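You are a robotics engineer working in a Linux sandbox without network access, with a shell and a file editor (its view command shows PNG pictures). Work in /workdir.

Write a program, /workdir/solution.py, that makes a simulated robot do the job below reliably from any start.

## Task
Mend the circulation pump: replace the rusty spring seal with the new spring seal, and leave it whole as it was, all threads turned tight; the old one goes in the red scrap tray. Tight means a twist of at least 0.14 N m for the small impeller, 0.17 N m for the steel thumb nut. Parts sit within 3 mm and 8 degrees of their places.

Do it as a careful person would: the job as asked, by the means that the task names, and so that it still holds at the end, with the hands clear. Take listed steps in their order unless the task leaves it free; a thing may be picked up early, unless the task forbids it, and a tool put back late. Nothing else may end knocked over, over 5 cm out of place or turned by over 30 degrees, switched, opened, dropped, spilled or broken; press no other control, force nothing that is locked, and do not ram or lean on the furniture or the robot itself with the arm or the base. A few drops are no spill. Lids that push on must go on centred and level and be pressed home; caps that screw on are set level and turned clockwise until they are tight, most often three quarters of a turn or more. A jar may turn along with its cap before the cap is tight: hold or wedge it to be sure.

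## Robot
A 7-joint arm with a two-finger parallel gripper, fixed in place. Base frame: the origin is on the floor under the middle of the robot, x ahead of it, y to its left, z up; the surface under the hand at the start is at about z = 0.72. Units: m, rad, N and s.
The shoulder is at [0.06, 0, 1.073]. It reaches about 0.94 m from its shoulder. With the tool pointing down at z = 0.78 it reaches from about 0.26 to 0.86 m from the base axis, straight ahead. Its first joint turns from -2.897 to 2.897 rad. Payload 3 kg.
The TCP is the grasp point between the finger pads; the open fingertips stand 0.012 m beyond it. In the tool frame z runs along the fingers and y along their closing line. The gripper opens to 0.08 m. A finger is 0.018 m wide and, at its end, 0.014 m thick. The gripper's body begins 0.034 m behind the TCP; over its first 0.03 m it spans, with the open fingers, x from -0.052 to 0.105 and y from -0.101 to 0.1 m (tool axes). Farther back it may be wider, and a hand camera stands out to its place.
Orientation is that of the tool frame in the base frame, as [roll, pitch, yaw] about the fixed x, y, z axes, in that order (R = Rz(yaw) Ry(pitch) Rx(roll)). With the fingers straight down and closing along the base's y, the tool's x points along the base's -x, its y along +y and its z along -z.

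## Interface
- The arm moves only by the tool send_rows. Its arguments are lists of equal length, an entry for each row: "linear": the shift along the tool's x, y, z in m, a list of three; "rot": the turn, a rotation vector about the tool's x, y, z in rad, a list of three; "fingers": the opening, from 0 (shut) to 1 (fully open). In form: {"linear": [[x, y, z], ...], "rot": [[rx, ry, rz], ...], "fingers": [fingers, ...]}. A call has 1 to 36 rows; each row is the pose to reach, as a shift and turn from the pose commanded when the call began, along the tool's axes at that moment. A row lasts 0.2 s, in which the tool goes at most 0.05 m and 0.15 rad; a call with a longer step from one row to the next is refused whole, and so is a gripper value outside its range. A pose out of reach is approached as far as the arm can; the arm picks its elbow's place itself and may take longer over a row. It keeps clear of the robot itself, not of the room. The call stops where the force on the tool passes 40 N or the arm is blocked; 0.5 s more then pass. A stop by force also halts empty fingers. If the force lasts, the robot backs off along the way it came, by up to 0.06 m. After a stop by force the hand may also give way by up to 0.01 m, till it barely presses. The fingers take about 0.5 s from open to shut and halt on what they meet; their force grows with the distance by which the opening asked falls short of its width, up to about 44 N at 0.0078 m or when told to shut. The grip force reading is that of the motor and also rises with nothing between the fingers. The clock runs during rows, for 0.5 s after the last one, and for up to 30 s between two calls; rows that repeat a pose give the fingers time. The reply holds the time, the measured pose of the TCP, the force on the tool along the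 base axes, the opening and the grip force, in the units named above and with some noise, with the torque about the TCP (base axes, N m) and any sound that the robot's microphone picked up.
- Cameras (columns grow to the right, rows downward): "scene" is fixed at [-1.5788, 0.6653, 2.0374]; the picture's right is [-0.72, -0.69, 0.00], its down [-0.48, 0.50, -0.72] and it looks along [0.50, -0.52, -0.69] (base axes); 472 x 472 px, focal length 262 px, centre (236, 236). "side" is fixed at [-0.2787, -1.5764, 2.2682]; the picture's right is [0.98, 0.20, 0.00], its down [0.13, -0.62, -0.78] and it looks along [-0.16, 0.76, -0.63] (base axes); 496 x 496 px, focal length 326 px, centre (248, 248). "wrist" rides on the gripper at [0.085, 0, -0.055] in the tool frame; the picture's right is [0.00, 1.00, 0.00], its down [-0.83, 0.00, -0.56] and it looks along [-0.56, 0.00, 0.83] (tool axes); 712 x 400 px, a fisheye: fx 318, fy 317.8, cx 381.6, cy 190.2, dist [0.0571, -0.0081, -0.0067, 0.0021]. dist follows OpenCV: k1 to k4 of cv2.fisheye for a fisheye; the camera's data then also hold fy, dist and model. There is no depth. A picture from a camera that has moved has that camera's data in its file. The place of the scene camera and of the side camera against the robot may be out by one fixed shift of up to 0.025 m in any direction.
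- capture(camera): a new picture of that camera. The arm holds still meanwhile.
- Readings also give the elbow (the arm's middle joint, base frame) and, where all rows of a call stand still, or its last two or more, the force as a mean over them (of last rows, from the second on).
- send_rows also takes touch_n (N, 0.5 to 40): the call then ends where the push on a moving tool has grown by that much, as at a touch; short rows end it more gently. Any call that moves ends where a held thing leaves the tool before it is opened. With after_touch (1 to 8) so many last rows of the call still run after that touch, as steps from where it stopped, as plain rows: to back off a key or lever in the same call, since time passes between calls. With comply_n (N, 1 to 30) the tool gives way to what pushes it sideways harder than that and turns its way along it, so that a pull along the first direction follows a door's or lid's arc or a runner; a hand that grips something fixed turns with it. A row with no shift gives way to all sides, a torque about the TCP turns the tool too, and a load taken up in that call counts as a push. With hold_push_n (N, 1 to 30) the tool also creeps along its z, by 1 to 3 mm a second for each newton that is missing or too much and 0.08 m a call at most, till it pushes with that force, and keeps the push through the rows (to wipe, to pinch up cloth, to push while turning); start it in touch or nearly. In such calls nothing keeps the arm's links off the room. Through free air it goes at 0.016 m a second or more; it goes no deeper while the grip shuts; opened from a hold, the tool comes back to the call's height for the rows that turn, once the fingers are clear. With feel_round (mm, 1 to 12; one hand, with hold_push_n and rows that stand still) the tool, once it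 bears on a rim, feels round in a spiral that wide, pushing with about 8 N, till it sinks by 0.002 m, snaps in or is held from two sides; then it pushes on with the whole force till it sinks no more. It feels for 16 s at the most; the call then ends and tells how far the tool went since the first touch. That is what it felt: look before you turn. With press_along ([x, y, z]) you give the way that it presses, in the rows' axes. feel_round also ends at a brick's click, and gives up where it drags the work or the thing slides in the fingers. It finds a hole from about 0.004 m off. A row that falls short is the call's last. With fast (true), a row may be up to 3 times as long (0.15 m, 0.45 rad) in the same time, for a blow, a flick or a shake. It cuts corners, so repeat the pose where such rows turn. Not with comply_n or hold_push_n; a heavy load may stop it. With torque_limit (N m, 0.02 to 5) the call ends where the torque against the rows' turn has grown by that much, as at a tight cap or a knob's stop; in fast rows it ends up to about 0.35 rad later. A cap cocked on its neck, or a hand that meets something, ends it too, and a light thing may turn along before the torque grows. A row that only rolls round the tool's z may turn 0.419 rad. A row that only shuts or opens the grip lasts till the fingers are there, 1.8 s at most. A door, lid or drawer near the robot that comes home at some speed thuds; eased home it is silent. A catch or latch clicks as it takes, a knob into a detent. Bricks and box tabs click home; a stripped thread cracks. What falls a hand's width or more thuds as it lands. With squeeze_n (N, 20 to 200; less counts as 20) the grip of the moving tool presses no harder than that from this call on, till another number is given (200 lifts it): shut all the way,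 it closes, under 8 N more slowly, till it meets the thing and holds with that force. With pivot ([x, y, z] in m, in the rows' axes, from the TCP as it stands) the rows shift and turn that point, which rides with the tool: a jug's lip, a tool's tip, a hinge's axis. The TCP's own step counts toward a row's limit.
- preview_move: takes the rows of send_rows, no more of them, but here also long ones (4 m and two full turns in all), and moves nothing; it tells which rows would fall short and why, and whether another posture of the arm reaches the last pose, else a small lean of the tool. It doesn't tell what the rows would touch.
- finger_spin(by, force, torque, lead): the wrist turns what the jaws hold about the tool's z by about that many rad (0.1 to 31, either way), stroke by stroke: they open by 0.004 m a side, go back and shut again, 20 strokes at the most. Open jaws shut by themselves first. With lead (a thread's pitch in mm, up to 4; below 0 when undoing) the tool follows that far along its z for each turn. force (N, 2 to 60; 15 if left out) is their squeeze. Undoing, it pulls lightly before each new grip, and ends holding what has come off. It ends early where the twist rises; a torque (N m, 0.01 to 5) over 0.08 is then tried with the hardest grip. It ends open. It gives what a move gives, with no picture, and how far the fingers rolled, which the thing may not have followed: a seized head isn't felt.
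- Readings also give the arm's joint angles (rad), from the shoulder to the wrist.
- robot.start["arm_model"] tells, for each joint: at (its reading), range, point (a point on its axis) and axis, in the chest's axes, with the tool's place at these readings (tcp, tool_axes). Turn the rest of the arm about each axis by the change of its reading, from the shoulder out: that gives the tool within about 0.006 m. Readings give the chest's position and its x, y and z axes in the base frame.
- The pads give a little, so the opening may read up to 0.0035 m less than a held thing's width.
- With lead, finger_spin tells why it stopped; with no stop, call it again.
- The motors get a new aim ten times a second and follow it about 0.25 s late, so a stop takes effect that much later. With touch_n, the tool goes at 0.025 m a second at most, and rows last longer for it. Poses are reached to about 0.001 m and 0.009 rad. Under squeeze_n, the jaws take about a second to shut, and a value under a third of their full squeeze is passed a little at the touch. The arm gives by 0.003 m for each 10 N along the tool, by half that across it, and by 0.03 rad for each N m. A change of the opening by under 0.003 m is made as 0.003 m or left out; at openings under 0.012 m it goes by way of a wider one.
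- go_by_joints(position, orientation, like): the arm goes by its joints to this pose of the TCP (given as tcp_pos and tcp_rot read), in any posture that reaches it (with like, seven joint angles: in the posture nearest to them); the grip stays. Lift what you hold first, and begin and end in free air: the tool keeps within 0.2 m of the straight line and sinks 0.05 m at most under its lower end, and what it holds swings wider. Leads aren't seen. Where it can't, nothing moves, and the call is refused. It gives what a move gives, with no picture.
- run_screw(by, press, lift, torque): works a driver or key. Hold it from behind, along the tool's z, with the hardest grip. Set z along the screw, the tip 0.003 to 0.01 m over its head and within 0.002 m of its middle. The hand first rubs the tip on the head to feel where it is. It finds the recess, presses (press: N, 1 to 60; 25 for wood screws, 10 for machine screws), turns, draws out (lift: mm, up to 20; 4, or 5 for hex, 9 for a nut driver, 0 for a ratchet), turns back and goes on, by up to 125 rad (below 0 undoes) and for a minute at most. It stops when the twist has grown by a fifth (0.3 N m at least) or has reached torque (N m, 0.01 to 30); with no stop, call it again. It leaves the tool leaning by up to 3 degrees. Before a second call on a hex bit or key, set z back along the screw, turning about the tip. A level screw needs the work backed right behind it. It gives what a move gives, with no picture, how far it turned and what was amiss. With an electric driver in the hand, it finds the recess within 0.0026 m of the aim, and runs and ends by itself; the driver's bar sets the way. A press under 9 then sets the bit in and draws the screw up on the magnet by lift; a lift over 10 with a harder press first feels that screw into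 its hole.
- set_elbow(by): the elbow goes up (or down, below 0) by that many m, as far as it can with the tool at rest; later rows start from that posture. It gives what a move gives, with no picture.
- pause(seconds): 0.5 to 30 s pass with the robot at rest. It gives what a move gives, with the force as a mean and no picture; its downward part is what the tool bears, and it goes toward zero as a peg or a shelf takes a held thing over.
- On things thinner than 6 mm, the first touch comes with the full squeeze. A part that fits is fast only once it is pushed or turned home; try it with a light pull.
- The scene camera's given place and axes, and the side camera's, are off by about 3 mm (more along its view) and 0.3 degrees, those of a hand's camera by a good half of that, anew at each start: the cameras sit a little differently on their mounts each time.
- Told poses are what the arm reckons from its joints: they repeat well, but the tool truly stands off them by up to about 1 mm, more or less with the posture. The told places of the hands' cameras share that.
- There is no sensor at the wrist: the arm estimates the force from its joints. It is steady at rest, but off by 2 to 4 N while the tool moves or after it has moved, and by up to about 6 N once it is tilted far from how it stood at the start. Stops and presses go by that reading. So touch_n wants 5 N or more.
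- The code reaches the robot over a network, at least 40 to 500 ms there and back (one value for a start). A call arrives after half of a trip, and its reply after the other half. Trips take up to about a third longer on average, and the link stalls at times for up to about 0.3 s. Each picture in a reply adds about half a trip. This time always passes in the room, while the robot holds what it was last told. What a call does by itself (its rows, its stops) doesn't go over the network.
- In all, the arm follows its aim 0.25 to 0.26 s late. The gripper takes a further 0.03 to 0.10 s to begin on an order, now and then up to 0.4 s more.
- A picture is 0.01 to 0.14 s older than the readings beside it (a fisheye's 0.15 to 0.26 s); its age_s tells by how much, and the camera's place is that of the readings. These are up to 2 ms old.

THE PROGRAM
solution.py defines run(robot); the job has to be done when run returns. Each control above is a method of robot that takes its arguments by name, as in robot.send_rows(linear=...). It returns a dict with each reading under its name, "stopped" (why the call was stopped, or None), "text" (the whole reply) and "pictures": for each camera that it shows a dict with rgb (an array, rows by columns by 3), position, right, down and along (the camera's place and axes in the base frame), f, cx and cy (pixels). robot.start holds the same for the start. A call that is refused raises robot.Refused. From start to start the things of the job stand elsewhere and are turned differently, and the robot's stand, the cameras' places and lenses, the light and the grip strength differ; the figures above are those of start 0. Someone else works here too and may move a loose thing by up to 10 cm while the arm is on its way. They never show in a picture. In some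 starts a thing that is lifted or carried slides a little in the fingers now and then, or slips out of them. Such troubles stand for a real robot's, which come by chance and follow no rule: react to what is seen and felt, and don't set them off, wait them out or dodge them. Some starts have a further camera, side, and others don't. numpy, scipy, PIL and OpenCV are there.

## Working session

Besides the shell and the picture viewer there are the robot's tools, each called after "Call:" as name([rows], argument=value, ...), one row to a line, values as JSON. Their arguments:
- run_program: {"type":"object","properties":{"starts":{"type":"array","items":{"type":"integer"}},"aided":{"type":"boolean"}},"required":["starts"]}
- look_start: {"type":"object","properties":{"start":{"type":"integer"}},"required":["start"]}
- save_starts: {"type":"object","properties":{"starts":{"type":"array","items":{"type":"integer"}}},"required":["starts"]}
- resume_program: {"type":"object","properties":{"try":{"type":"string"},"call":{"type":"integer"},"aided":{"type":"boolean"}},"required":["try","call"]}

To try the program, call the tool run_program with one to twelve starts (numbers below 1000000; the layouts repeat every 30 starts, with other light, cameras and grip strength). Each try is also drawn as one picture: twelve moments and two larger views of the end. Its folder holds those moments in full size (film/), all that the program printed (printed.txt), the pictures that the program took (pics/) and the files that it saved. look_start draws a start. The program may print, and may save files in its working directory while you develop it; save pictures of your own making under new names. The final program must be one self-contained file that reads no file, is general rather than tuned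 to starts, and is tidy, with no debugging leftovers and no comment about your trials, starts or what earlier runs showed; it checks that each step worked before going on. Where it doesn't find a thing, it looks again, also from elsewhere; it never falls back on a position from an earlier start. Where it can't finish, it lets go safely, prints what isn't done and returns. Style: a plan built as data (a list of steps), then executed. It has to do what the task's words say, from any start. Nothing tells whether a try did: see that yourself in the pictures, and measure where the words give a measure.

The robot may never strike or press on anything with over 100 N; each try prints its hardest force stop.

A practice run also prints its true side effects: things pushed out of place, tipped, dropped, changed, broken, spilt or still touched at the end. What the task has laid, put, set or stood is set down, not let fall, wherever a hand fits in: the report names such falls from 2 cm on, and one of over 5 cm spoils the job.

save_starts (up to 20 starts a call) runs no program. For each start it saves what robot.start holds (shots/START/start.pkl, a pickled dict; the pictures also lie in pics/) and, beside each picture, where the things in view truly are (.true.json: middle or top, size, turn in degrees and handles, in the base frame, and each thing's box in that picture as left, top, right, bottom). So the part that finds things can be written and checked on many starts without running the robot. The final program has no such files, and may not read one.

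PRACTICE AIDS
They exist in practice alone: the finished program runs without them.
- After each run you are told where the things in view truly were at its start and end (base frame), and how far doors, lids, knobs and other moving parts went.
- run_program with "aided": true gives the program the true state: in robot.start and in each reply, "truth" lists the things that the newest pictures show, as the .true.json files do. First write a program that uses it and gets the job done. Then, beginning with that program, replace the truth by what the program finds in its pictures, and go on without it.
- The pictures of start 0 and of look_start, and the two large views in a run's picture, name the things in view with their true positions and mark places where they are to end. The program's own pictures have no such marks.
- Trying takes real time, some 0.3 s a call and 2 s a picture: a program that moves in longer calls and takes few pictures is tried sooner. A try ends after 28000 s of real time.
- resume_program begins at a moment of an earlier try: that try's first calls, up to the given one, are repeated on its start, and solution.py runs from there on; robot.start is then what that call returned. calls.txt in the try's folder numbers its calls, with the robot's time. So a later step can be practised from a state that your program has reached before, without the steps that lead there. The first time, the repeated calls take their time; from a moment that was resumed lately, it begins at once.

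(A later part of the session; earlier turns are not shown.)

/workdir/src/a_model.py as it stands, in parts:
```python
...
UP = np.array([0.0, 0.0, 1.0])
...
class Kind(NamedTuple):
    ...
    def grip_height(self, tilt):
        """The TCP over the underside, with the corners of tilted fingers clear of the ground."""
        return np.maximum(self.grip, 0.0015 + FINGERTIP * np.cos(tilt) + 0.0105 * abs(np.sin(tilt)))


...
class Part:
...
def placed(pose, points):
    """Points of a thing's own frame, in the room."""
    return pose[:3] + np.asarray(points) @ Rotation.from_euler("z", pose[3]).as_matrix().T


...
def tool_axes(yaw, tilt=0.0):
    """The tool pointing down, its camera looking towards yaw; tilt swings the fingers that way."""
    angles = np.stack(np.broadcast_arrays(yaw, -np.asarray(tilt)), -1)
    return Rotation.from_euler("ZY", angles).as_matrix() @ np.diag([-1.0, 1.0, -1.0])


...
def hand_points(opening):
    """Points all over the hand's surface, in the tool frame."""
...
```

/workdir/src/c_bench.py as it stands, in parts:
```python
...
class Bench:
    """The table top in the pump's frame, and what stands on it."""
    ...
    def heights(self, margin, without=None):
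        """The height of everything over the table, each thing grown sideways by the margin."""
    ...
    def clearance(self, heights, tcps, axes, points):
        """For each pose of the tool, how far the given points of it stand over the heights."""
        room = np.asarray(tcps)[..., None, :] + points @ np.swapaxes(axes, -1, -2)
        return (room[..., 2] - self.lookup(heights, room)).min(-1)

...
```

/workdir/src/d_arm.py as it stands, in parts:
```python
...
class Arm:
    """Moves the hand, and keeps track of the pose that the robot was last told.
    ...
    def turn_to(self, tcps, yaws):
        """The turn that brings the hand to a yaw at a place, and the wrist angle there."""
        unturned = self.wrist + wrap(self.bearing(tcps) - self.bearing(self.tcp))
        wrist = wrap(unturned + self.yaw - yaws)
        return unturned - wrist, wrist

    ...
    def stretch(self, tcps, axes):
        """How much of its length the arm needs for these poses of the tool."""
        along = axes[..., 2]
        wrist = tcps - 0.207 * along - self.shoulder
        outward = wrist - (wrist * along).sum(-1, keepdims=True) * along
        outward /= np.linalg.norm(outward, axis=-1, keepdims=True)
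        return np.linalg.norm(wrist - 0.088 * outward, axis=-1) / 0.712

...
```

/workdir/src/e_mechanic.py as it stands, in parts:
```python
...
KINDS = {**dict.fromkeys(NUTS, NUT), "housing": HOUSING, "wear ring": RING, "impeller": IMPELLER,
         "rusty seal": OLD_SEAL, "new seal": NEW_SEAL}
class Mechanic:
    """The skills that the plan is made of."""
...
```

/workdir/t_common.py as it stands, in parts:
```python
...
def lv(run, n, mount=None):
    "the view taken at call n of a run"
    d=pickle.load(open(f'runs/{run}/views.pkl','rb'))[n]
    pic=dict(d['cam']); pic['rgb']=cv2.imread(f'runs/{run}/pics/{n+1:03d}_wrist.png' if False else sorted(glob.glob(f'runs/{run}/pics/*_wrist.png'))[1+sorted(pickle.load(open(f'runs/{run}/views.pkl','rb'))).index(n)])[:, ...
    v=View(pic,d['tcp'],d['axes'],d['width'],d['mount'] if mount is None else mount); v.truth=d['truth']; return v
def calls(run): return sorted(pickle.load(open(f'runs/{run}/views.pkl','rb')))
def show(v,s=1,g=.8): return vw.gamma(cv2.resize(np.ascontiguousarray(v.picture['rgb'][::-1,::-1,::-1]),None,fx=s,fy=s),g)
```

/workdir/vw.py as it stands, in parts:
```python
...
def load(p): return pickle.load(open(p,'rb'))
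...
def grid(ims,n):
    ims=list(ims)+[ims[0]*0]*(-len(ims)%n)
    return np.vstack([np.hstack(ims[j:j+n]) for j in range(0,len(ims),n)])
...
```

```bash
cd /workdir && cat > sl.sh <<'EOF'
#!/bin/bash
# summary of a run's log
grep -E "====|< (survey|note_hold|recheck_hold|feel_top|offer|search)|!!|HEARD|feel_round|torque_limit|tilt -|tilt [1-9][0-9]" runs/$1/log.txt | grep -v "==== [0-9]* park" | sed -E 's/ +/ /g; s/stopped in //; s/the force on the tool changed.*/touch/; s/the torque grew.*/torque/' | cut -c1-${2:-200}
EOF
chmod +x sl.sh; ./sl.sh 018_start0; ./sl.sh 018_start14 | grep survey;  ./sl.sh 018_start26 | grep survey; grep -h "< review" runs/018_start*/log.txt | sed -E 's/ +/ /g' | cut -c1-150 | head -50
```

```text
 0 0.0 ==== 0 survey
 15 23.2 < survey pump [555.7,243.7,720.4] 44.9 mount [-1.6,-1.2,-2.1,-0.6,-6.8,-0.3] span [-209.0,559.0] tray [-22.0,389.5,0.0] seal [-4.5,290.1,0.0] housing spot [-52.0,160.0,0.0]
 15 23.2 ==== 1 take off left nut
 40 100.4 ==== 3 take off right nut
 67 181.8 ==== 5 take off rear nut
 94 265.1 ==== 7 take off housing
 113 296.7 ==== 9 take off wear ring
 130 322.9 ==== 11 take off impeller
 152 376.9 ==== 13 take off rusty seal
 160 393.6 ==== 14 scrap rusty seal
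 163 397.4 < choose_hand uv [-20.5,388.0,4.0] yaw 45 tilt -17
 165 400.5 < choose_hand uv [-20.5,388.0,4.0] yaw 45 tilt -17
 174 413.6 ==== 15 put on new seal
 182 427.1 < note_hold True offset [0.2,-0.0,16.6] seen [-0.6,-0.7,16.6] turn 30.1 est-true [0.2,0.6,0.4] tilt 0 yaw 7.0
 186 433.1 < recheck_hold True offset [0.2,0.0,16.3] seen [-0.6,-0.7,16.2] turn 30.1 est-true [0.1,-1.0,1.0] tilt 0 yaw 82.0
 190 438.4 < recheck_hold True offset [0.2,0.0,16.1] seen [-0.6,-0.7,16.1] turn 30.1 est-true [-0.1,-1.0,0.6] tilt 1 yaw 82.0
 191 442.2 . 3r d[0.0,0.0,0.0] rz0.00 f15 {'hold_push_n': 8, 'feel_round': 4} -> [555.5,243.5,807.6] w21.7 g43 F[-1, 1, 1] Tz0.08 J7 0.58 STOP row 3: it sank and bears again, or is held from two sides
 191 442.2 < offer True h [-0.3,-0.4,0.1]
 199 456.1 < feel_top 0.3 mm
 199 456.1 ==== 16 put on impeller
 207 468.1 < note_hold True offset [-0.3,0.0,34.3] seen [0.0,-0.1,34.3] turn -44.9 est-true [1.9,0.3,0.4] tilt 1 yaw 2.0
 212 478.2 < recheck_hold True offset [-0.3,0.0,35.4] seen [0.0,-0.1,35.4] turn -44.9 est-true [-0.2,-1.4,-0.8] tilt 1 yaw 179.0
 215 484.4 < offer True h [-0.4,-0.9,2.8]
 233 537.9 < feel_top 0.5 mm
 233 537.9 ==== 17 tighten impeller
 243 553.7 . 31r d[0.0,0.0,0.0] rz0.90 f0 {'torque_limit': 0.21000000000000002} -> [555.8,243.3,841.5] w29.0 g44 F[0, 1, -1] Tz-0.28 J7 -1.14 STOP row 2: torque
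 244 554.8 ==== 18 put on wear ring
 253 569.9 < note_hold True offset [0.0,-0.0,13.5] seen [-0.1,-0.4,13.5] turn -44.9 est-true [0.5,-0.1,0.4] tilt 0 yaw -45.0
 257 574.9 < recheck_hold True offset [0.0,-0.0,12.8] seen [-0.1,-0.4,12.8] turn -44.9 est-true [1.2,-1.0,1.5] tilt 0 yaw -45.0
 260 581.2 < offer True h [-0.1,-0.1,0.4]
 268 591.9 < feel_top 0.3 mm
 268 591.9 ==== 19 put on housing
 277 604.4 < note_hold True offset [-0.3,-0.0,74.5] seen [-0.8,-0.4,74.5] turn 0.3 est-true [0.2,-0.3,0.4] tilt 0 yaw -60.0 dyaw 0.2
 281 609.3 < recheck_hold True offset [-0.3,0.0,74.6] seen [-0.8,-0.4,74.6] turn 0.3 est-true [-0.0,-1.2,0.5] tilt 0 yaw -45.0 dyaw -0.1
 285 618.9 < offer True h [-0.6,-0.1,0.1]
 293 629.7 < feel_top 0.1 mm
 293 629.7 ==== 20 put on left nut
 301 642.3 < note_hold True offset [0.5,0.0,15.1] seen [0.0,-0.3,15.1] turn -104.9 est-true [0.8,-0.5,0.4] tilt 0 yaw -51.0
 305 649.8 < recheck_hold True offset [0.5,0.0,14.6] seen [0.0,-0.3,14.6] turn -104.9 est-true [0.3,-0.5,0.9] tilt 0 yaw 71.0
 307 654.5 < offer True h [0.2,-0.1,6.5]
 327 726.6 < feel_top 0.0 mm
 327 726.6 ==== 21 put on right nut
 336 740.4 < note_hold True offset [-0.2,-0.0,15.3] seen [-1.2,-0.6,15.3] turn -156.3 est-true [0.9,-0.7,0.4] tilt 0 yaw -12.0
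 340 746.7 < recheck_hold True offset [-0.2,-0.0,16.0] seen [-1.2,-0.6,16.0] turn -156.3 est-true [0.3,-0.5,-0.3] tilt 0 yaw 53.0
 343 752.6 < offer True h [0.1,-0.2,5.5]
 365 826.7 < feel_top 0.2 mm
 365 826.7 ==== 22 put on rear nut
 374 841.9 < note_hold True offset [-0.6,0.0,16.1] seen [-1.0,-1.1,16.1] turn -102.5 est-true [0.1,-0.5,0.4] tilt 0 yaw -65.0
 378 849.3 < recheck_hold True offset [-0.6,0.0,16.1] seen [-1.0,-1.1,16.1] turn -102.5 est-true [0.1,-0.7,0.1] tilt 0 yaw 55.0
 381 854.0 < recheck_hold True offset [-0.6,-0.0,16.2] seen [-1.0,-1.1,16.2] turn -102.5 est-true [0.2,-0.8,0.2] tilt 0 yaw 64.0
 382 861.0 . 3r d[0.0,0.0,0.0] rz0.00 f17 {'hold_push_n': 8, 'feel_round': 4} -> [596.9,284.5,863.3] w23.8 g43 F[-1, -1, 0] Tz0.13 J7 -2.41 STOP row 3: it sank and bears again, or is held from two sid
 383 862.3 < offer True h [-0.1,-0.6,5.7]
 402 932.3 < feel_top 0.4 mm
 402 932.3 ==== 23 tighten left nut
 413 949.5 . 31r d[0.0,0.0,0.0] rz0.90 f0 {'torque_limit': 0.24000000000000002} -> [498.6,253.6,856.8] w23.8 g44 F[-1, 1, 0] Tz-0.08 J7 -1.16 STOP row 2: torque
 414 950.4 ==== 24 tighten right nut
 425 968.7 . 31r d[0.0,0.0,0.0] rz0.90 f0 {'torque_limit': 0.24000000000000002} -> [565.4,186.5,856.8] w23.8 g44 F[-1, 0, 1] Tz-0.13 J7 -1.06 STOP row 3: torque
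 426 969.8 ==== 25 tighten rear nut
 437 989.8 . 31r d[0.0,0.0,0.0] rz0.90 f0 {'torque_limit': 0.24000000000000002} -> [596.4,284.8,857.2] w23.4 g44 F[-1, 0, -1] Tz-0.22 J7 -0.94 STOP row 5: torque
 438 991.1 ==== 26 scrap rusty seal
 442 996.0 ==== 27 withdraw
 0 0.0 ==== 0 survey
 17 28.8 < survey pump [219.5,565.2,720.5] 90.1 mount [-0.2,0.7,1.9,-0.5,-2.4,0.1] span [-209.0,547.0] tray [-75.9,161.9,0.0] seal [101.7,86.4,0.0] housing spot [92.0,244.0,0.0]
 0 0.0 ==== 0 survey
 15 22.4 < survey pump [589.9,209.2,720.0] 45.1 mount [-2.1,1.6,-1.2,1.7,-1.5,6.3] span [-209.0,547.0] tray [40.4,335.3,0.0] seal [110.8,26.4,0.0] housing spot [-40.0,160.0,0.0]
 40 100.4 < review left nut [-64.9,-140.6,0.0] est-true [0.1,-0.7,0.4] tilt 0 yaw -51.0
 61 171.9 < review left nut [-64.9,-140.3,0.0] est-true [-0.2,-0.4,0.4] tilt 0 yaw -51.0
 67 181.8 < review left nut [-64.5,-140.7,0.0] est-true [0.4,-0.4,0.4] tilt 0 yaw -51.0; right nut [-3.3,-139.9,0.0] est-true [1.2,-0.6,0.4] tilt 0 ya
 88 255.1 < review left nut [-65.5,-140.3,0.0] est-true [-0.6,-0.9,0.4] tilt 0 yaw -51.0; right nut [-3.8,-139.9,0.0] est-true [0.8,-1.0,0.4] tilt 0 y
 94 265.1 < review left nut [-65.5,-140.4,0.0] est-true [-0.5,-0.9,0.4] tilt 0 yaw -51.0; right nut [-3.9,-139.9,0.0] est-true [0.8,-1.1,0.4] tilt 0 y
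 107 286.4 < review new seal [-4.1,291.1,0.0] est-true [0.2,1.0,0.4] tilt 0 yaw 7.0
 113 296.7 < review housing [-52.1,159.7,0.0] est-true [1.0,0.2,0.4] tilt 0 yaw -60.0 dyaw 0.0; new seal [-4.3,290.9,0.0] est-true [0.2,0.6,0.4] tilt 
 124 312.7 < review new seal [-4.2,290.1,0.0] est-true [0.9,0.1,0.4] tilt 0 yaw 7.0
 130 322.9 < review wear ring [55.9,255.9,0.0] est-true [0.5,-0.6,0.4] tilt 0 yaw -45.0; new seal [-4.5,289.8,0.0] est-true [0.8,-0.2,0.4] tilt 0 yaw 
 146 366.7 < review wear ring [56.2,255.8,0.0] est-true [0.8,-0.5,0.4] tilt 0 yaw -45.0; new seal [-5.2,289.8,0.0] est-true [0.3,-0.8,0.4] tilt 0 yaw 
 152 376.9 < review wear ring [56.6,256.0,0.0] est-true [1.0,-0.0,0.4] tilt 0 yaw -45.0; impeller [79.8,388.0,0.0] est-true [1.1,-0.3,0.4] tilt 0 yaw 
 165 400.5 < review wear ring [56.3,256.0,0.0] est-true [0.7,-0.3,0.4] tilt 0 yaw -45.0; new seal [-3.9,289.7,0.0] est-true [1.3,0.0,0.4] tilt 0 yaw 7
 171 410.6 < review wear ring [56.3,256.4,0.0] est-true [0.4,0.0,0.4] tilt 0 yaw -45.0; rusty seal [-14.4,392.6,4.0] est-true [1.2,0.5,0.4] tilt 0 yaw
 177 419.0 < review wear ring [55.3,257.2,0.0] est-true [-0.8,-0.2,0.4] tilt 0 yaw -45.0; impeller [79.3,388.2,0.0] est-true [0.6,-0.4,0.4] tilt 0 yaw
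 202 460.1 < review wear ring [56.9,256.1,0.0] est-true [1.0,0.2,0.4] tilt 0 yaw -45.0; impeller [80.7,387.0,0.0] est-true [2.5,-0.3,0.4] tilt 0 yaw 2
 248 561.6 < review wear ring [56.3,256.0,0.0] est-true [0.7,-0.3,0.4] tilt 0 yaw -45.0; rusty seal [-15.1,393.5,4.0] est-true [0.1,0.6,0.4] tilt 0 ya
 272 596.1 < review housing [-52.5,160.1,0.0] est-true [0.4,0.2,0.4] tilt 0 yaw -60.0 dyaw 0.0; rusty seal [-16.5,392.5,4.0] est-true [-0.2,-1.1,0.4] 
 296 634.1 < review left nut [-64.5,-140.8,0.0] est-true [0.5,-0.6,0.4] tilt 0 yaw -51.0; right nut [-3.5,-139.9,0.0] est-true [1.0,-0.8,0.4] tilt 0 y
 331 732.5 < review right nut [-3.2,-139.6,0.0] est-true [1.0,-0.4,0.4] tilt 0 yaw -12.0; rear nut [56.7,-164.1,0.0] est-true [0.7,-0.4,0.4] tilt 0 ya
 369 833.8 < review rear nut [56.6,-164.2,0.0] est-true [0.7,-0.5,0.4] tilt 0 yaw -64.0
 42 108.5 < review left nut [-64.4,-141.0,0.0] est-true [-0.5,-0.1,0.5] tilt 0 yaw -16.0
 63 181.3 < review left nut [-65.3,-141.0,0.0] est-true [-0.5,-0.9,0.5] tilt 0 yaw -16.0; new seal [101.6,88.6,0.0] est-true [-2.2,-0.2,0.5] tilt 0 ya
 69 192.1 < review left nut [-65.2,-140.8,0.0] est-true [-0.7,-0.9,0.5] tilt 0 yaw -16.0; right nut [43.9,-141.3,0.0] est-true [-0.3,0.3,0.5] tilt 0 y
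 90 266.5 < review right nut [43.4,-141.3,0.0] est-true [-0.3,-0.2,0.5] tilt 0 yaw 43.0; new seal [101.4,88.4,0.0] est-true [-2.0,-0.4,0.5] tilt 0 yaw
 96 277.7 < review rear nut [104.6,-116.8,0.0] est-true [0.2,-0.0,0.5] tilt 0 yaw 54.0; new seal [101.3,87.9,0.0] est-true [-1.5,-0.5,0.5] tilt 0 yaw 
 107 301.3 < review new seal [102.0,86.6,0.0] est-true [-0.2,0.1,0.5] tilt 0 yaw -94.0
 113 312.0 < review housing [92.6,244.2,0.0] est-true [0.2,0.2,0.5] tilt 0 yaw 0.0 dyaw -0.6; new seal [102.0,86.6,0.0] est-true [-0.2,0.2,0.5] tilt 0
 130 340.6 < review wear ring [-63.0,277.0,0.0] est-true [-0.4,-0.0,0.5] tilt 0 yaw 30.0
 148 387.8 < review new seal [102.3,85.5,0.0] est-true [0.9,0.5,0.5] tilt 0 yaw -94.0
 154 399.0 < review impeller [31.4,136.5,0.0] est-true [-0.0,0.5,0.5] tilt 0 yaw 52.0; new seal [102.1,85.9,0.0] est-true [0.5,0.3,0.5] tilt 0 yaw -94
 168 424.9 < review wear ring [-62.5,277.2,0.0] est-true [-0.7,0.5,0.5] tilt 0 yaw 30.0
 174 435.2 < review wear ring [-62.5,277.1,0.0] est-true [-0.6,0.5,0.5] tilt 0 yaw 30.0; rusty seal [-70.7,164.2,4.0] est-true [-0.7,0.4,0.5] tilt 0 y
 40 97.7 < review left nut [-65.7,-139.8,0.0] est-true [-0.4,-0.1,0.0] tilt 0 yaw -46.0
 61 167.3 < review left nut [-65.5,-140.9,0.0] est-true [0.5,-0.7,0.0] tilt 0 yaw -46.0; new seal [110.5,27.1,0.0] est-true [-1.3,0.6,0.0] tilt 0 yaw 
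 67 177.2 < review left nut [-65.2,-140.5,0.0] est-true [0.5,-0.2,0.0] tilt 0 yaw -46.0; right nut [55.9,-128.3,0.0] est-true [0.3,0.2,0.0] tilt 0 yaw
 88 248.8 < review left nut [-65.6,-141.7,0.0] est-true [1.0,-1.3,0.0] tilt 0 yaw -46.0; right nut [55.9,-129.5,0.0] est-true [1.1,-0.6,0.0] tilt 0 ya
 94 258.9 < review left nut [-65.3,-140.9,0.0] est-true [0.7,-0.6,0.0] tilt 0 yaw -46.0; right nut [55.9,-128.6,0.0] est-true [0.5,0.0,0.0] tilt 0 yaw
 105 279.5 < review new seal [111.5,26.2,0.0] est-true [0.0,0.6,0.0] tilt 0 yaw -51.0
 111 289.6 < review housing [8.8,162.8,0.0] est-true [-0.6,-0.1,0.0] tilt 0 yaw -45.0 dyaw 0.1; new seal [111.1,26.6,0.0] est-true [-0.5,0.6,0.0] tilt
 122 305.1 < review left nut [-65.4,-139.6,0.0] est-true [-0.3,0.3,0.0] tilt 0 yaw -46.0; right nut [56.3,-127.0,0.0] est-true [-0.3,1.4,0.0] tilt 0 y
 128 315.1 < review left nut [-65.4,-139.6,0.0] est-true [-0.3,0.3,0.0] tilt 0 yaw -46.0; right nut [56.0,-127.2,0.0] est-true [-0.4,1.1,0.0] tilt 0 y
 152 370.9 < review impeller [-64.5,302.7,0.0] est-true [-0.0,-0.8,0.0] tilt 0 yaw -14.0
 164 392.2 < review housing [9.9,162.6,0.0] est-true [0.3,0.4,0.0] tilt 0 yaw -45.0 dyaw 125.0; impeller [-63.9,303.6,0.0] est-true [-0.2,0.2,0.0] til
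 170 402.1 < review housing [9.7,163.4,0.0] est-true [-0.4,0.9,0.0] tilt 0 yaw -45.0 dyaw 125.0; impeller [-64.0,303.9,0.0] est-true [-0.5,0.3,0.0] ti
```

```bash
cd /workdir && cat > t9.py <<'EOF'
from t_common import *
ims=[]
for r in ('018_start14','018_start26'):
    st=pickle.load(open(f'runs/{r}/states.pkl','rb'))
    b=Bench.__new__(Bench); vars(b).update(st[1]['bench']); s=st[max(st)]; b.tray=s['bench']['tray']
    b.flat=b.CORNER+b.CELL*np.stack([*np.indices(b.SIZE),np.zeros(b.SIZE)],-1); b.cells=placed(b.pump,b.flat)
    P={n:Part(KINDS[n],**p) for n,p in s['parts'].items()}; b.parts=list(P.values())
    H=b.heights(0.0)-b.level
    im=cv2.applyColorMap(np.clip(H/.3*255+25*b.top,0,255).astype(np.uint8),cv2.COLORMAP_JET); im[(H==0)&~b.top]=0
    c=[n for n in calls(r) if n<st[1]['call']]
    ims+=[show(lv(r,c[-4])),cv2.resize(im[::-1,::-1][100:230,120:351],(712,400),interpolation=cv2.INTER_NEAREST)]
cv2.imwrite('v/a.png',vw.grid(ims,2))
EOF
python3 t9.py
```

```text
(no output)
```

View /workdir/v/a.png

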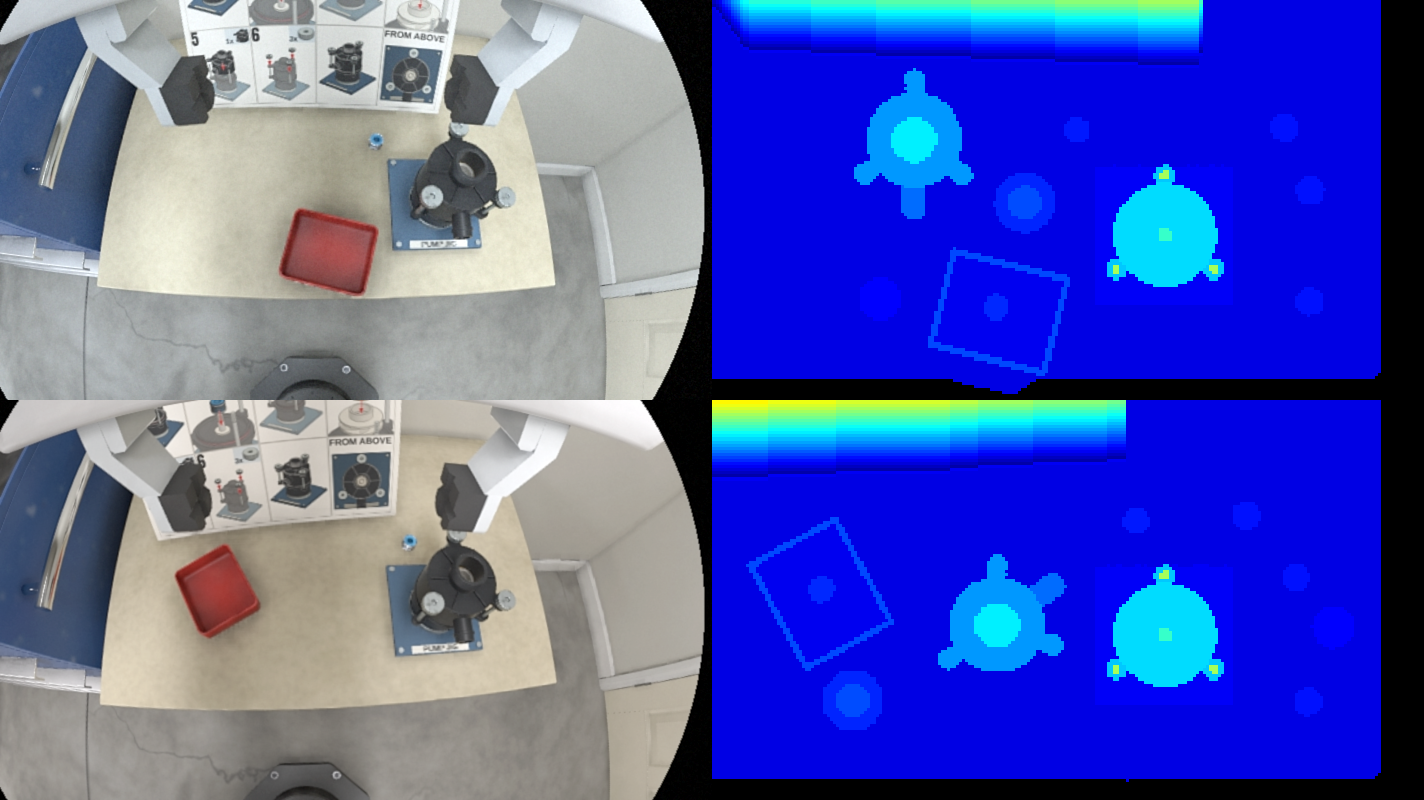

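```bash
cd /workdir && cat >> t_common.py <<'EOF'
def state(r,index=None):
    st=pickle.load(open(f'runs/{r}/states.pkl','rb')); s=st[max(st) if index is None else index]
    m=Mechanic.__new__(Mechanic); m.mount,m.hold=s['mount'],None; m.arm=Arm.__new__(Arm); vars(m.arm).update(s['arm'])
    b=m.bench=Bench.__new__(Bench); vars(b).update(st[1]['bench']); b.tray=s['bench']['tray']
    b.flat=b.CORNER+b.CELL*np.stack([*np.indices(b.SIZE),np.zeros(b.SIZE)],-1); b.cells=placed(b.pump,b.flat)
    m.parts={n:Part(KINDS[n],**p) for n,p in s['parts'].items()}; b.parts=list(m.parts.values())
    return m
EOF
cat > t10.py <<'EOF'
from t_common import *
for r in ('018_start14','018_start26'):
    m=state(r); b=m.bench; part=m.parts['new seal']; m.parts['housing'].pose=None
    ms=(0,0.003,0.006,0.009,0.012); C=[b.heights(x,part) for x in ms]; pts=hand_points(part.kind.opening)
    ys=np.arange(0,360,6); print(r,' '*0); print('     '+''.join(f'{y:<10d}' for y in ys[::10]))
    for t in (-52,-46,-40,-34,-28,-21,-14,-7,0,7,14,21,28):
        yaws=b.pump[3]+np.radians(ys); tl=np.full(len(ys),np.radians(t)); ax=tool_axes(yaws,tl); tcps=part.pose[:3]+part.kind.grip_height(tl)[:,None]*UP
        ok=sum(b.clearance(c+x*(c>b.level+.005),tcps,ax,pts)>0 for x,c in zip(ms,C))
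        w=abs(m.arm.turn_to(tcps,yaws)[1]); s=m.arm.stretch(tcps,ax)
        print(f'{t:4d} '+''.join('.' if o==0 else ('r' if ss>1 else ('w' if ww>2.75 else ('abcde'[o-1] if ww>2.45 else str(o)))) for o,ww,ss in zip(ok,w,s)))
EOF
python3 t10.py
```

```text
018_start14 
     0         60        120       180       240       300       
 -52 ............................................................
 -46 ............................................................
 -40 ............................................................
 -34 ............................................................
 -28 ............................................................
 -21 ............................................................
 -14 21........................................................12
  -7 41111................................w.....................1
   0 11..........................................................
   7 ............................................................
  14 ............................................................
  21 ............................................................
  28 ............................................................
018_start26 
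     0         60        120       180       240       300       
 -52 ............................................................
 -46 ............................................................
 -40 ............................................................
 -34 ............................................................
 -28 ............................................................
 -21 ............................................................
 -14 ...11.......................................................
  -7 ............................................................
   0 ............................................................
   7 ............................................................
  14 ............................................................
  21 ............................................................
  28 ............................................................
```

```bash
cd /workdir && ls && wc -l src/* && cat build.sh && cat dev_wrap.py && cat src/a_model*
```

```text
base.py
build.sh
dev_wrap.py
ex1.py
ex2.py
ex3.py
ex4.py
ex5.py
ex6.py
ex7.py
ex8.py
ex9.py
lg.sh
mounts.pkl
pics
runs
shots
sl.sh
solution.py
src
start0
summ.py
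summ2.py
t1.py
t10.py
t2.py
t3.py
t4.py
t5.py
t6.py
t7.py
t8.py
t9.py
t_common.py
v
vw.py
  171 src/a_model.py
  216 src/b_vision.py
  192 src/c_bench.py
  144 src/d_arm.py
  474 src/e_mechanic.py
   37 src/f_plan.py
 1234 total
#!/bin/bash
# usage: build.sh final | build.sh dev [RESUME] [LAST] [experiment file]
cd /workdir
cat src/[a-y]_*.py | python3 -c "
import sys,re
s=sys.stdin.read(); s=re.sub(r'\n+(# -{64})', r'\n\n\n\1', s); sys.stdout.write(s.rstrip('\n')+'\n')" > solution.py
if [ "$1" = dev ]; then
  printf "\nRESUME = ${2:-None}\nLAST = ${3:-None}\nEXPERIMENT = None\n" >> solution.py
  cat dev_wrap.py >> solution.py
  [ -n "$4" ] && cat $4 >> solution.py
fi
python3 -c "import ast;ast.parse(open('solution.py').read())"; python3 -m pyflakes solution.py 2>/dev/null | head; wc -l solution.py


# ================================================================ development only
import pickle as _pickle, functools as _ft, time as _time, traceback as _tb, os as _os
_LOG = open("log.txt", "w")
_S = dict(n=0, t=0.0, depth=0, truth=None, m=None, views={})
def _log(s):
    _LOG.write(f"{_S['n']:4d} {_S['t']:6.1f} " + "  " * _S["depth"] + s + "\n"); _LOG.flush()
def _mm(a): return str(np.round(np.asarray(a, float) * 1000, 1).tolist()).replace(" ", "")
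def _name(part):
    return next((k for k, v in _S["m"].parts.items() if v is part), "?")
_TN = {"nut": "nut", "housing": "housing", "wear ring": "wear", "impeller": "impeller", "rusty seal": "rusty", "new seal": "new"}
def _true(part, near):
    if not _S["truth"] or near is None: return ""
    key = next(v for k, v in _TN.items() if k in _name(part))
    c = [t for t in _S["truth"] if key in t["name"] and "centre" in t]
    if not c: return " (no truth)"
    t = min(c, key=lambda t: np.linalg.norm(np.array(t["centre"][:2]) - near[:2]))
    p = np.array([*t["centre"][:2], t["foot_top_z"][0]]); y = ""
    if key == "housing":
        p += 0.0035 * heading(np.radians(t["yaw"] + 90)); y = f" dyaw {np.degrees(wrap(near[3] - np.radians(t['yaw'] + 90))):.1f}"
    return f" est-true {_mm(near[:3] - p)} tilt {t['tilt']} yaw {t['yaw']}{y}"
class _Proxy:
    def __init__(s, r): s._r = r; s.start = r.start; s.Refused = r.Refused
    def __getattr__(s, name):
        def call(**kw):
            try: rep = getattr(s._r, name)(**kw)
            except s.Refused as e:
                _S["n"] += 1; _log(f"!! REFUSED {name} {e}"); raise
            _S["n"] += 1
            if name == "capture":
                _S["truth"] = rep.get("truth"); a = _S["m"].arm
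                _S["views"][_S["n"]] = dict(tcp=a.tcp, axes=a.axes, width=a.width, mount=_S["m"].mount, truth=rep.get("truth"), cam={k: v for k, v in rep["pictures"]["wrist"].items() if k != "rgb"})
                _pickle.dump(_S["views"], open("views.pkl", "wb")); _log("picture")
            else:
                _S["t"] = rep["time_s"]; o = {k: v for k, v in kw.items() if k not in ("linear", "rot", "fingers")}
                extra = [l for l in rep["text"].split("\n") if "reach" in l or "felt" in l or "feel" in l]
                _log(f". {len(kw.get('linear', []))}r d{_mm(kw['linear'][-1]) if 'linear' in kw else ''} rz{kw['rot'][-1][2] if 'rot' in kw else 0:.2f} f{kw['fingers'][-1] * 80 if 'fingers' in kw else 0:.0f} {o or ''} -> {_mm(rep['tcp_pos'])} w{rep['width'] * 1000:.1f} g{rep['grip_force']:.0f} F{np.round(rep['wrist_force']).astype(int).tolist()} Tz{rep['ft_torque'][2]:.2f} J7 {rep['joint angles'][6] + .785:.2f}"
                     + (f" STOP {rep['stopped'][:70]}" if rep["stopped"] else "") + (f" HEARD {rep['heard']}" if rep.get("heard") else "") + (f" {extra}" if extra and not rep["stopped"] or "feel_round" in kw else ""))
            return rep
        return call
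def _wrap(cls, name):
    f = getattr(cls, name)
    @_ft.wraps(f)
    def g(self, *a, **k):
        part = next((x for x in a if isinstance(x, Part)), None) or (getattr(self, "hold", None) and self.hold.part)
        _log(f"> {name} {_name(part) if part else ''}"); _S["depth"] += 1
        try: r = f(self, *a, **k)
        except Exception as e:
            _S["depth"] -= 1; _log(f"!! {name}: {type(e).__name__} {e}"); raise
        _S["depth"] -= 1; m = _S["m"]; s = ""
        if name == "choose_hand": s = f"uv {_mm(local(m.bench.pump, r[0]))} yaw {np.degrees(wrap(r[1] - m.bench.pump[3])):.0f} tilt {np.degrees(r[2]):.0f}"
        elif name in ("note_hold", "recheck_hold"): s = f"{r} offset {_mm(m.hold.offset)} seen {_mm(m.hold.seen) if m.hold.seen is not None else None} turn {np.degrees(wrap(m.hold.turn)):.1f}" + _true(part, m.held_pose())
        elif name == "feel_top": s = f"{r * 1000:.1f} mm"
        elif name == "review": s = "; ".join(f"{_name(p)} {_mm(local(m.bench.pump, p.pose[:3]))}" + _true(p, p.pose) for p in r)
        elif name == "search": s = _mm(local(m.bench.pump, part.pose[:3])) + _true(part, part.pose)
        elif name == "offer": s = f"{r} h {_mm(m.held_pose()[:3] - part.home[:3])}"
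        elif name == "survey":
            s = f"pump {_mm(m.bench.pump[:3])} {np.degrees(m.bench.pump[3]):.1f} mount {_mm(m.mount)} span {_mm(m.bench.span)} tray {_mm(local(m.bench.pump, m.bench.tray[:3]))} seal {_mm(local(m.bench.pump, m.parts['new seal'].pose[:3]))} housing spot {_mm(local(m.bench.pump, m.parts['housing'].spot))}"
        elif r is not None and not isinstance(r, tuple): s = str(r)
        if s: _log(f"< {name} {s}")
        return r
    setattr(cls, name, g)
_steps = [(s.skill.__name__, s.part) for s in PLAN]
for _n in ("survey find_pump search search_tray choose_hand note_hold recheck_hold note_slip pick_up set_down feel_top unscrew offer "
           "take_off park scrap put_on run_down tighten withdraw give_up").split(): _wrap(Mechanic, _n)
_wrap(Bench, "review")
PLAN = [Step(getattr(Mechanic, n), p) for n, p in _steps]
_KN = {k: v for k, v in globals().items() if isinstance(v, Kind)}
def _save(m, index):
    if m.bench is None or m.hold: return
    b = {k: v for k, v in vars(m.bench).items() if k not in ("parts", "flat", "cells", "backdrop", "rim_gap")}
    b["backdrop"], b["rim_gap"] = np.float32(m.bench.backdrop), np.float32(m.bench.rim_gap)
    st = dict(index=index, call=_S["n"], mount=m.mount, arm={k: v for k, v in vars(m.arm).items() if k != "robot"}, bench=b if index <= 1 else {"tray": m.bench.tray},
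              parts={n: dict(home=p.home, pose=p.pose, fitted=p.fitted, spot=p.spot) for n, p in m.parts.items()})
    _S.setdefault("states", {})[index] = _pickle.loads(_pickle.dumps(st)); _pickle.dump(_S["states"], open("states.pkl", "wb"))
def _load(robot, folder, index):
    states = _pickle.load(open(f"/workdir/runs/{folder}/states.pkl", "rb")); st = states[index]
    m = Mechanic.__new__(Mechanic); m.robot, m.mount, m.hold = robot, st["mount"], None
    m.arm = Arm.__new__(Arm); vars(m.arm).update(st["arm"], robot=robot)
    b = m.bench = Bench.__new__(Bench); vars(b).update(states[1]["bench"]); b.tray = st["bench"]["tray"]
    b.flat = b.CORNER + b.CELL * np.stack([*np.indices(b.SIZE), np.zeros(b.SIZE)], -1); b.cells = placed(b.pump, b.flat)
    m.parts = {n: Part(KINDS[n], **p) for n, p in st["parts"].items()}; b.parts = list(m.parts.values())
    _S["n"] = st["call"]; _S["states"] = {k: v for k, v in states.items() if k <= index}
    return m
def run(robot):
    robot = _Proxy(robot); first = RESUME[1] if RESUME else 0
    m = _S["m"] = _load(robot, *RESUME) if RESUME else Mechanic(robot)
    try:
        if EXPERIMENT: return EXPERIMENT(m)
        for index, step in list(enumerate(PLAN))[first:LAST]:
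            _log(f"==== {index} {step}"); _save(m, index)
            setback = m.perform(step)
            if setback:
                m.give_up(); print("Not done from", index, step); return
        _save(m, index + 1); print(f"done, {_S['t']:.0f} s, cpu {_time.process_time():.0f}")
    except Exception:
        print(_tb.format_exc()[-1500:])
"""Mends the circulation pump: strips it, swaps the spring seal, builds it up and tightens it.

The wrist camera finds the pump and every loose part; touch confirms heights and twist.
Lengths are in m. A pose is [x, y, z, yaw]; a part's z is that of its underside.
"""
from dataclasses import dataclass
from typing import NamedTuple

import cv2
import numpy as np
from scipy import ndimage
from scipy.optimize import least_squares
from scipy.spatial.transform import Rotation

UP = np.array([0.0, 0.0, 1.0])
TABLE_GUESS = 0.72
FINGERTIP = 0.012
FULL_OPENING = 0.08


class Setback(Exception):
    """A step has gone wrong."""


class Slipped(Setback):
    """The held part has left the fingers."""


# ---------------------------------------------------------------- shapes

class Drum(NamedTuple):
    """An upright cylinder in a part's own frame; a plain one only fills space."""
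    radius: float
    bottom: float
    top: float
    bore: float = 0.0
    x: float = 0.0
    y: float = 0.0
    plain: bool = False


STUD_ANGLES = np.radians([125.0, -125.0, 0.0])
STUDS = 0.058 * np.c_[np.cos(STUD_ANGLES), np.sin(STUD_ANGLES)]

JIG = (Drum(0.049, 0, 0.074), Drum(0.005, 0, 0.099),
       *(Drum(0.009, 0.06, 0.068, 0, x, y) for x, y in STUDS),
       *(Drum(0.003, 0, 0.132, 0, x, y) for x, y in STUDS))
PLATE_HALF, PLATE_TOP = 0.068, 0.007
TRAY_HALF, TRAY_FLOOR, TRAY_RIM = np.array([0.06, 0.05]), 0.004, 0.03


class Kind(NamedTuple):
    """What is known of a sort of part. It is gripped by the first drum of its shape."""
    shape: tuple
    seat: float          # its underside over the table when it is fitted
    grip: float          # the TCP over its underside
    entry: float         # the height over the seat below which it may meet the pump
    face: tuple          # inner radius, outer radius and height of a face of even colour
    tint: tuple          # that face's lightness, redness and blueness against the table (from, to)
    feeler: float        # the opening at which the fingertips land on its top
    rest: float = 0.0    # the height over the seat at which its thread or push fit begins
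    turns: float = 0.0   # of its thread
    twist: float = 0.0   # N m that count as tight
    push: float = 7.0    # N with which it is pressed home
    keyed: bool = False  # its yaw matters

    @property
    def width(self):
        return 2 * self.shape[0].radius

    @property
    def height(self):
        return self.shape[0].top

    @property
    def radius(self):
        return max(np.hypot(drum.x, drum.y) + drum.radius for drum in self.shape)

    @property
    def opening(self):
        return self.width + 0.01

    def grip_height(self, tilt):
        """The TCP over the underside, with the corners of tilted fingers clear of the ground."""
        return np.maximum(self.grip, 0.0015 + FINGERTIP * np.cos(tilt) + 0.0105 * abs(np.sin(tilt)))


NUT = Kind(shape=(Drum(0.0124, 0.005, 0.013, 0.0033), Drum(0.0075, 0, 0.005, plain=True)),
           seat=0.121, grip=0.0155, entry=0.011, face=(0.004, 0.011, 0.013),
           tint=((-1.0, 2), (-0.25, 0.05), (0.06, 0.45)), feeler=0.0, rest=0.0063, turns=6.1, twist=0.17)
HOUSING = Kind(shape=(Drum(0.0205, 0.054, 0.080, 0.0157), Drum(0.0452, 0, 0.054),
                      *(Drum(0.009, 0.047, 0.053, 0.004, x, y) for x, y in STUDS),
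                      *(Drum(0.008, 0.047, 0.053, 0, 0.86 * x, 0.86 * y, True) for x, y in STUDS),
                      *(Drum(0.011, 0.018, 0.040, 0, x, 0, True) for x in (-0.046, -0.056, -0.066))),
               seat=0.068, grip=0.074, entry=0.064, face=(0.022, 0.043, 0.054),
               tint=((-4, -0.7), (-0.25, 0.25), (-0.1, 0.5)), feeler=0.024, push=10.0, keyed=True)
RING = Kind(shape=(Drum(0.0193, 0, 0.0084, 0.0155),),
            seat=0.1074, grip=0.0135, entry=0.011, face=(0.0155, 0.019, 0.0084),
            tint=((-1.5, 2), (0.0, 0.45), (-3, -0.25)), feeler=0.034)
IMPELLER = Kind(shape=(Drum(0.015, 0.0205, 0.031, 0.0115), Drum(0.0282, 0.0076, 0.019)),
                seat=0.087, grip=0.0335, entry=0.012, face=(0.017, 0.027, 0.02),
                tint=((-0.7, 2), (-0.15, 0.05), (0.035, 0.3)), feeler=0.013, rest=0.0045, turns=3.2, twist=0.14)
NEW_SEAL = Kind(shape=(Drum(0.0113, 0, 0.016, 0.005),),
                seat=0.071, grip=0.0165, entry=0.028, face=(0.005, 0.0095, 0.016),
                tint=((-1.2, 2), (-3, -0.2), (0.42, 3)), feeler=0.015, rest=0.016, push=22.0)
OLD_SEAL = NEW_SEAL._replace(tint=((-4, -0.5), (-0.2, 0.5), (-0.4, 0.4)))


@dataclass(eq=False)
class Part:
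    kind: Kind
    home: np.ndarray         # its pose in the whole pump
    pose: np.ndarray = None  # where it was last seen; None while it is held or lost
    fitted: bool = True      # it is on its stud, shaft or seat
    spot: np.ndarray = None  # a place on the table that is kept for it


def heading(angle):
    """The level unit vector(s) at this angle from the base's x."""
    return np.stack([np.cos(angle), np.sin(angle), np.zeros_like(angle)], -1)


def wrap(angle):
    return (angle + np.pi) % (2 * np.pi) - np.pi


def placed(pose, points):
    """Points of a thing's own frame, in the room."""
    return pose[:3] + np.asarray(points) @ Rotation.from_euler("z", pose[3]).as_matrix().T


def local(pose, points):
    """Points of the room, in a thing's own frame."""
    return (np.asarray(points) - pose[:3]) @ Rotation.from_euler("z", pose[3]).as_matrix()


def apart(a, b):
    """The level distance between points."""
    return np.linalg.norm(np.asarray(a)[..., :2] - np.asarray(b)[..., :2], axis=-1)


def tool_axes(yaw, tilt=0.0):
    """The tool pointing down, its camera looking towards yaw; tilt swings the fingers that way."""
    angles = np.stack(np.broadcast_arrays(yaw, -np.asarray(tilt)), -1)
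    return Rotation.from_euler("ZY", angles).as_matrix() @ np.diag([-1.0, 1.0, -1.0])


def hand_boxes(opening):
    """The hand as boxes (low corner, high corner) in the tool frame, the fingers first."""
    w = opening / 2
    finger = [((-0.010, w, -0.010), (0.010, w + 0.015, FINGERTIP)),
              ((-0.011, w + 0.004, -0.036), (0.011, w + 0.026, -0.010))]
    mirrored = [((a[0], -b[1], a[2]), (b[0], -a[1], b[2])) for a, b in finger]
    body = [((-0.021, -0.102, -0.075), (0.021, 0.102, -0.034)),
            ((-0.036, -0.110, -0.160), (0.036, 0.110, -0.075)),
            ((-0.054, -0.038, -0.110), (0.040, 0.038, -0.046)),
            ((0.000, -0.024, -0.130), (0.110, 0.024, -0.047)),
            ((-0.070, -0.070, -0.300), (0.070, 0.070, -0.100))]
    return np.array(finger + mirrored + body)


def hand_points(opening):
    """Points all over the hand's surface, in the tool frame."""
    points = []
    for low, high in hand_boxes(opening):
        counts = np.ceil((high - low) / 0.009).astype(int)
        index = np.indices(counts + 1).reshape(3, -1).T
        points.append(low + (high - low) * index[((index == 0) | (index == counts)).any(1)] / counts)
    return np.concatenate(points)
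```

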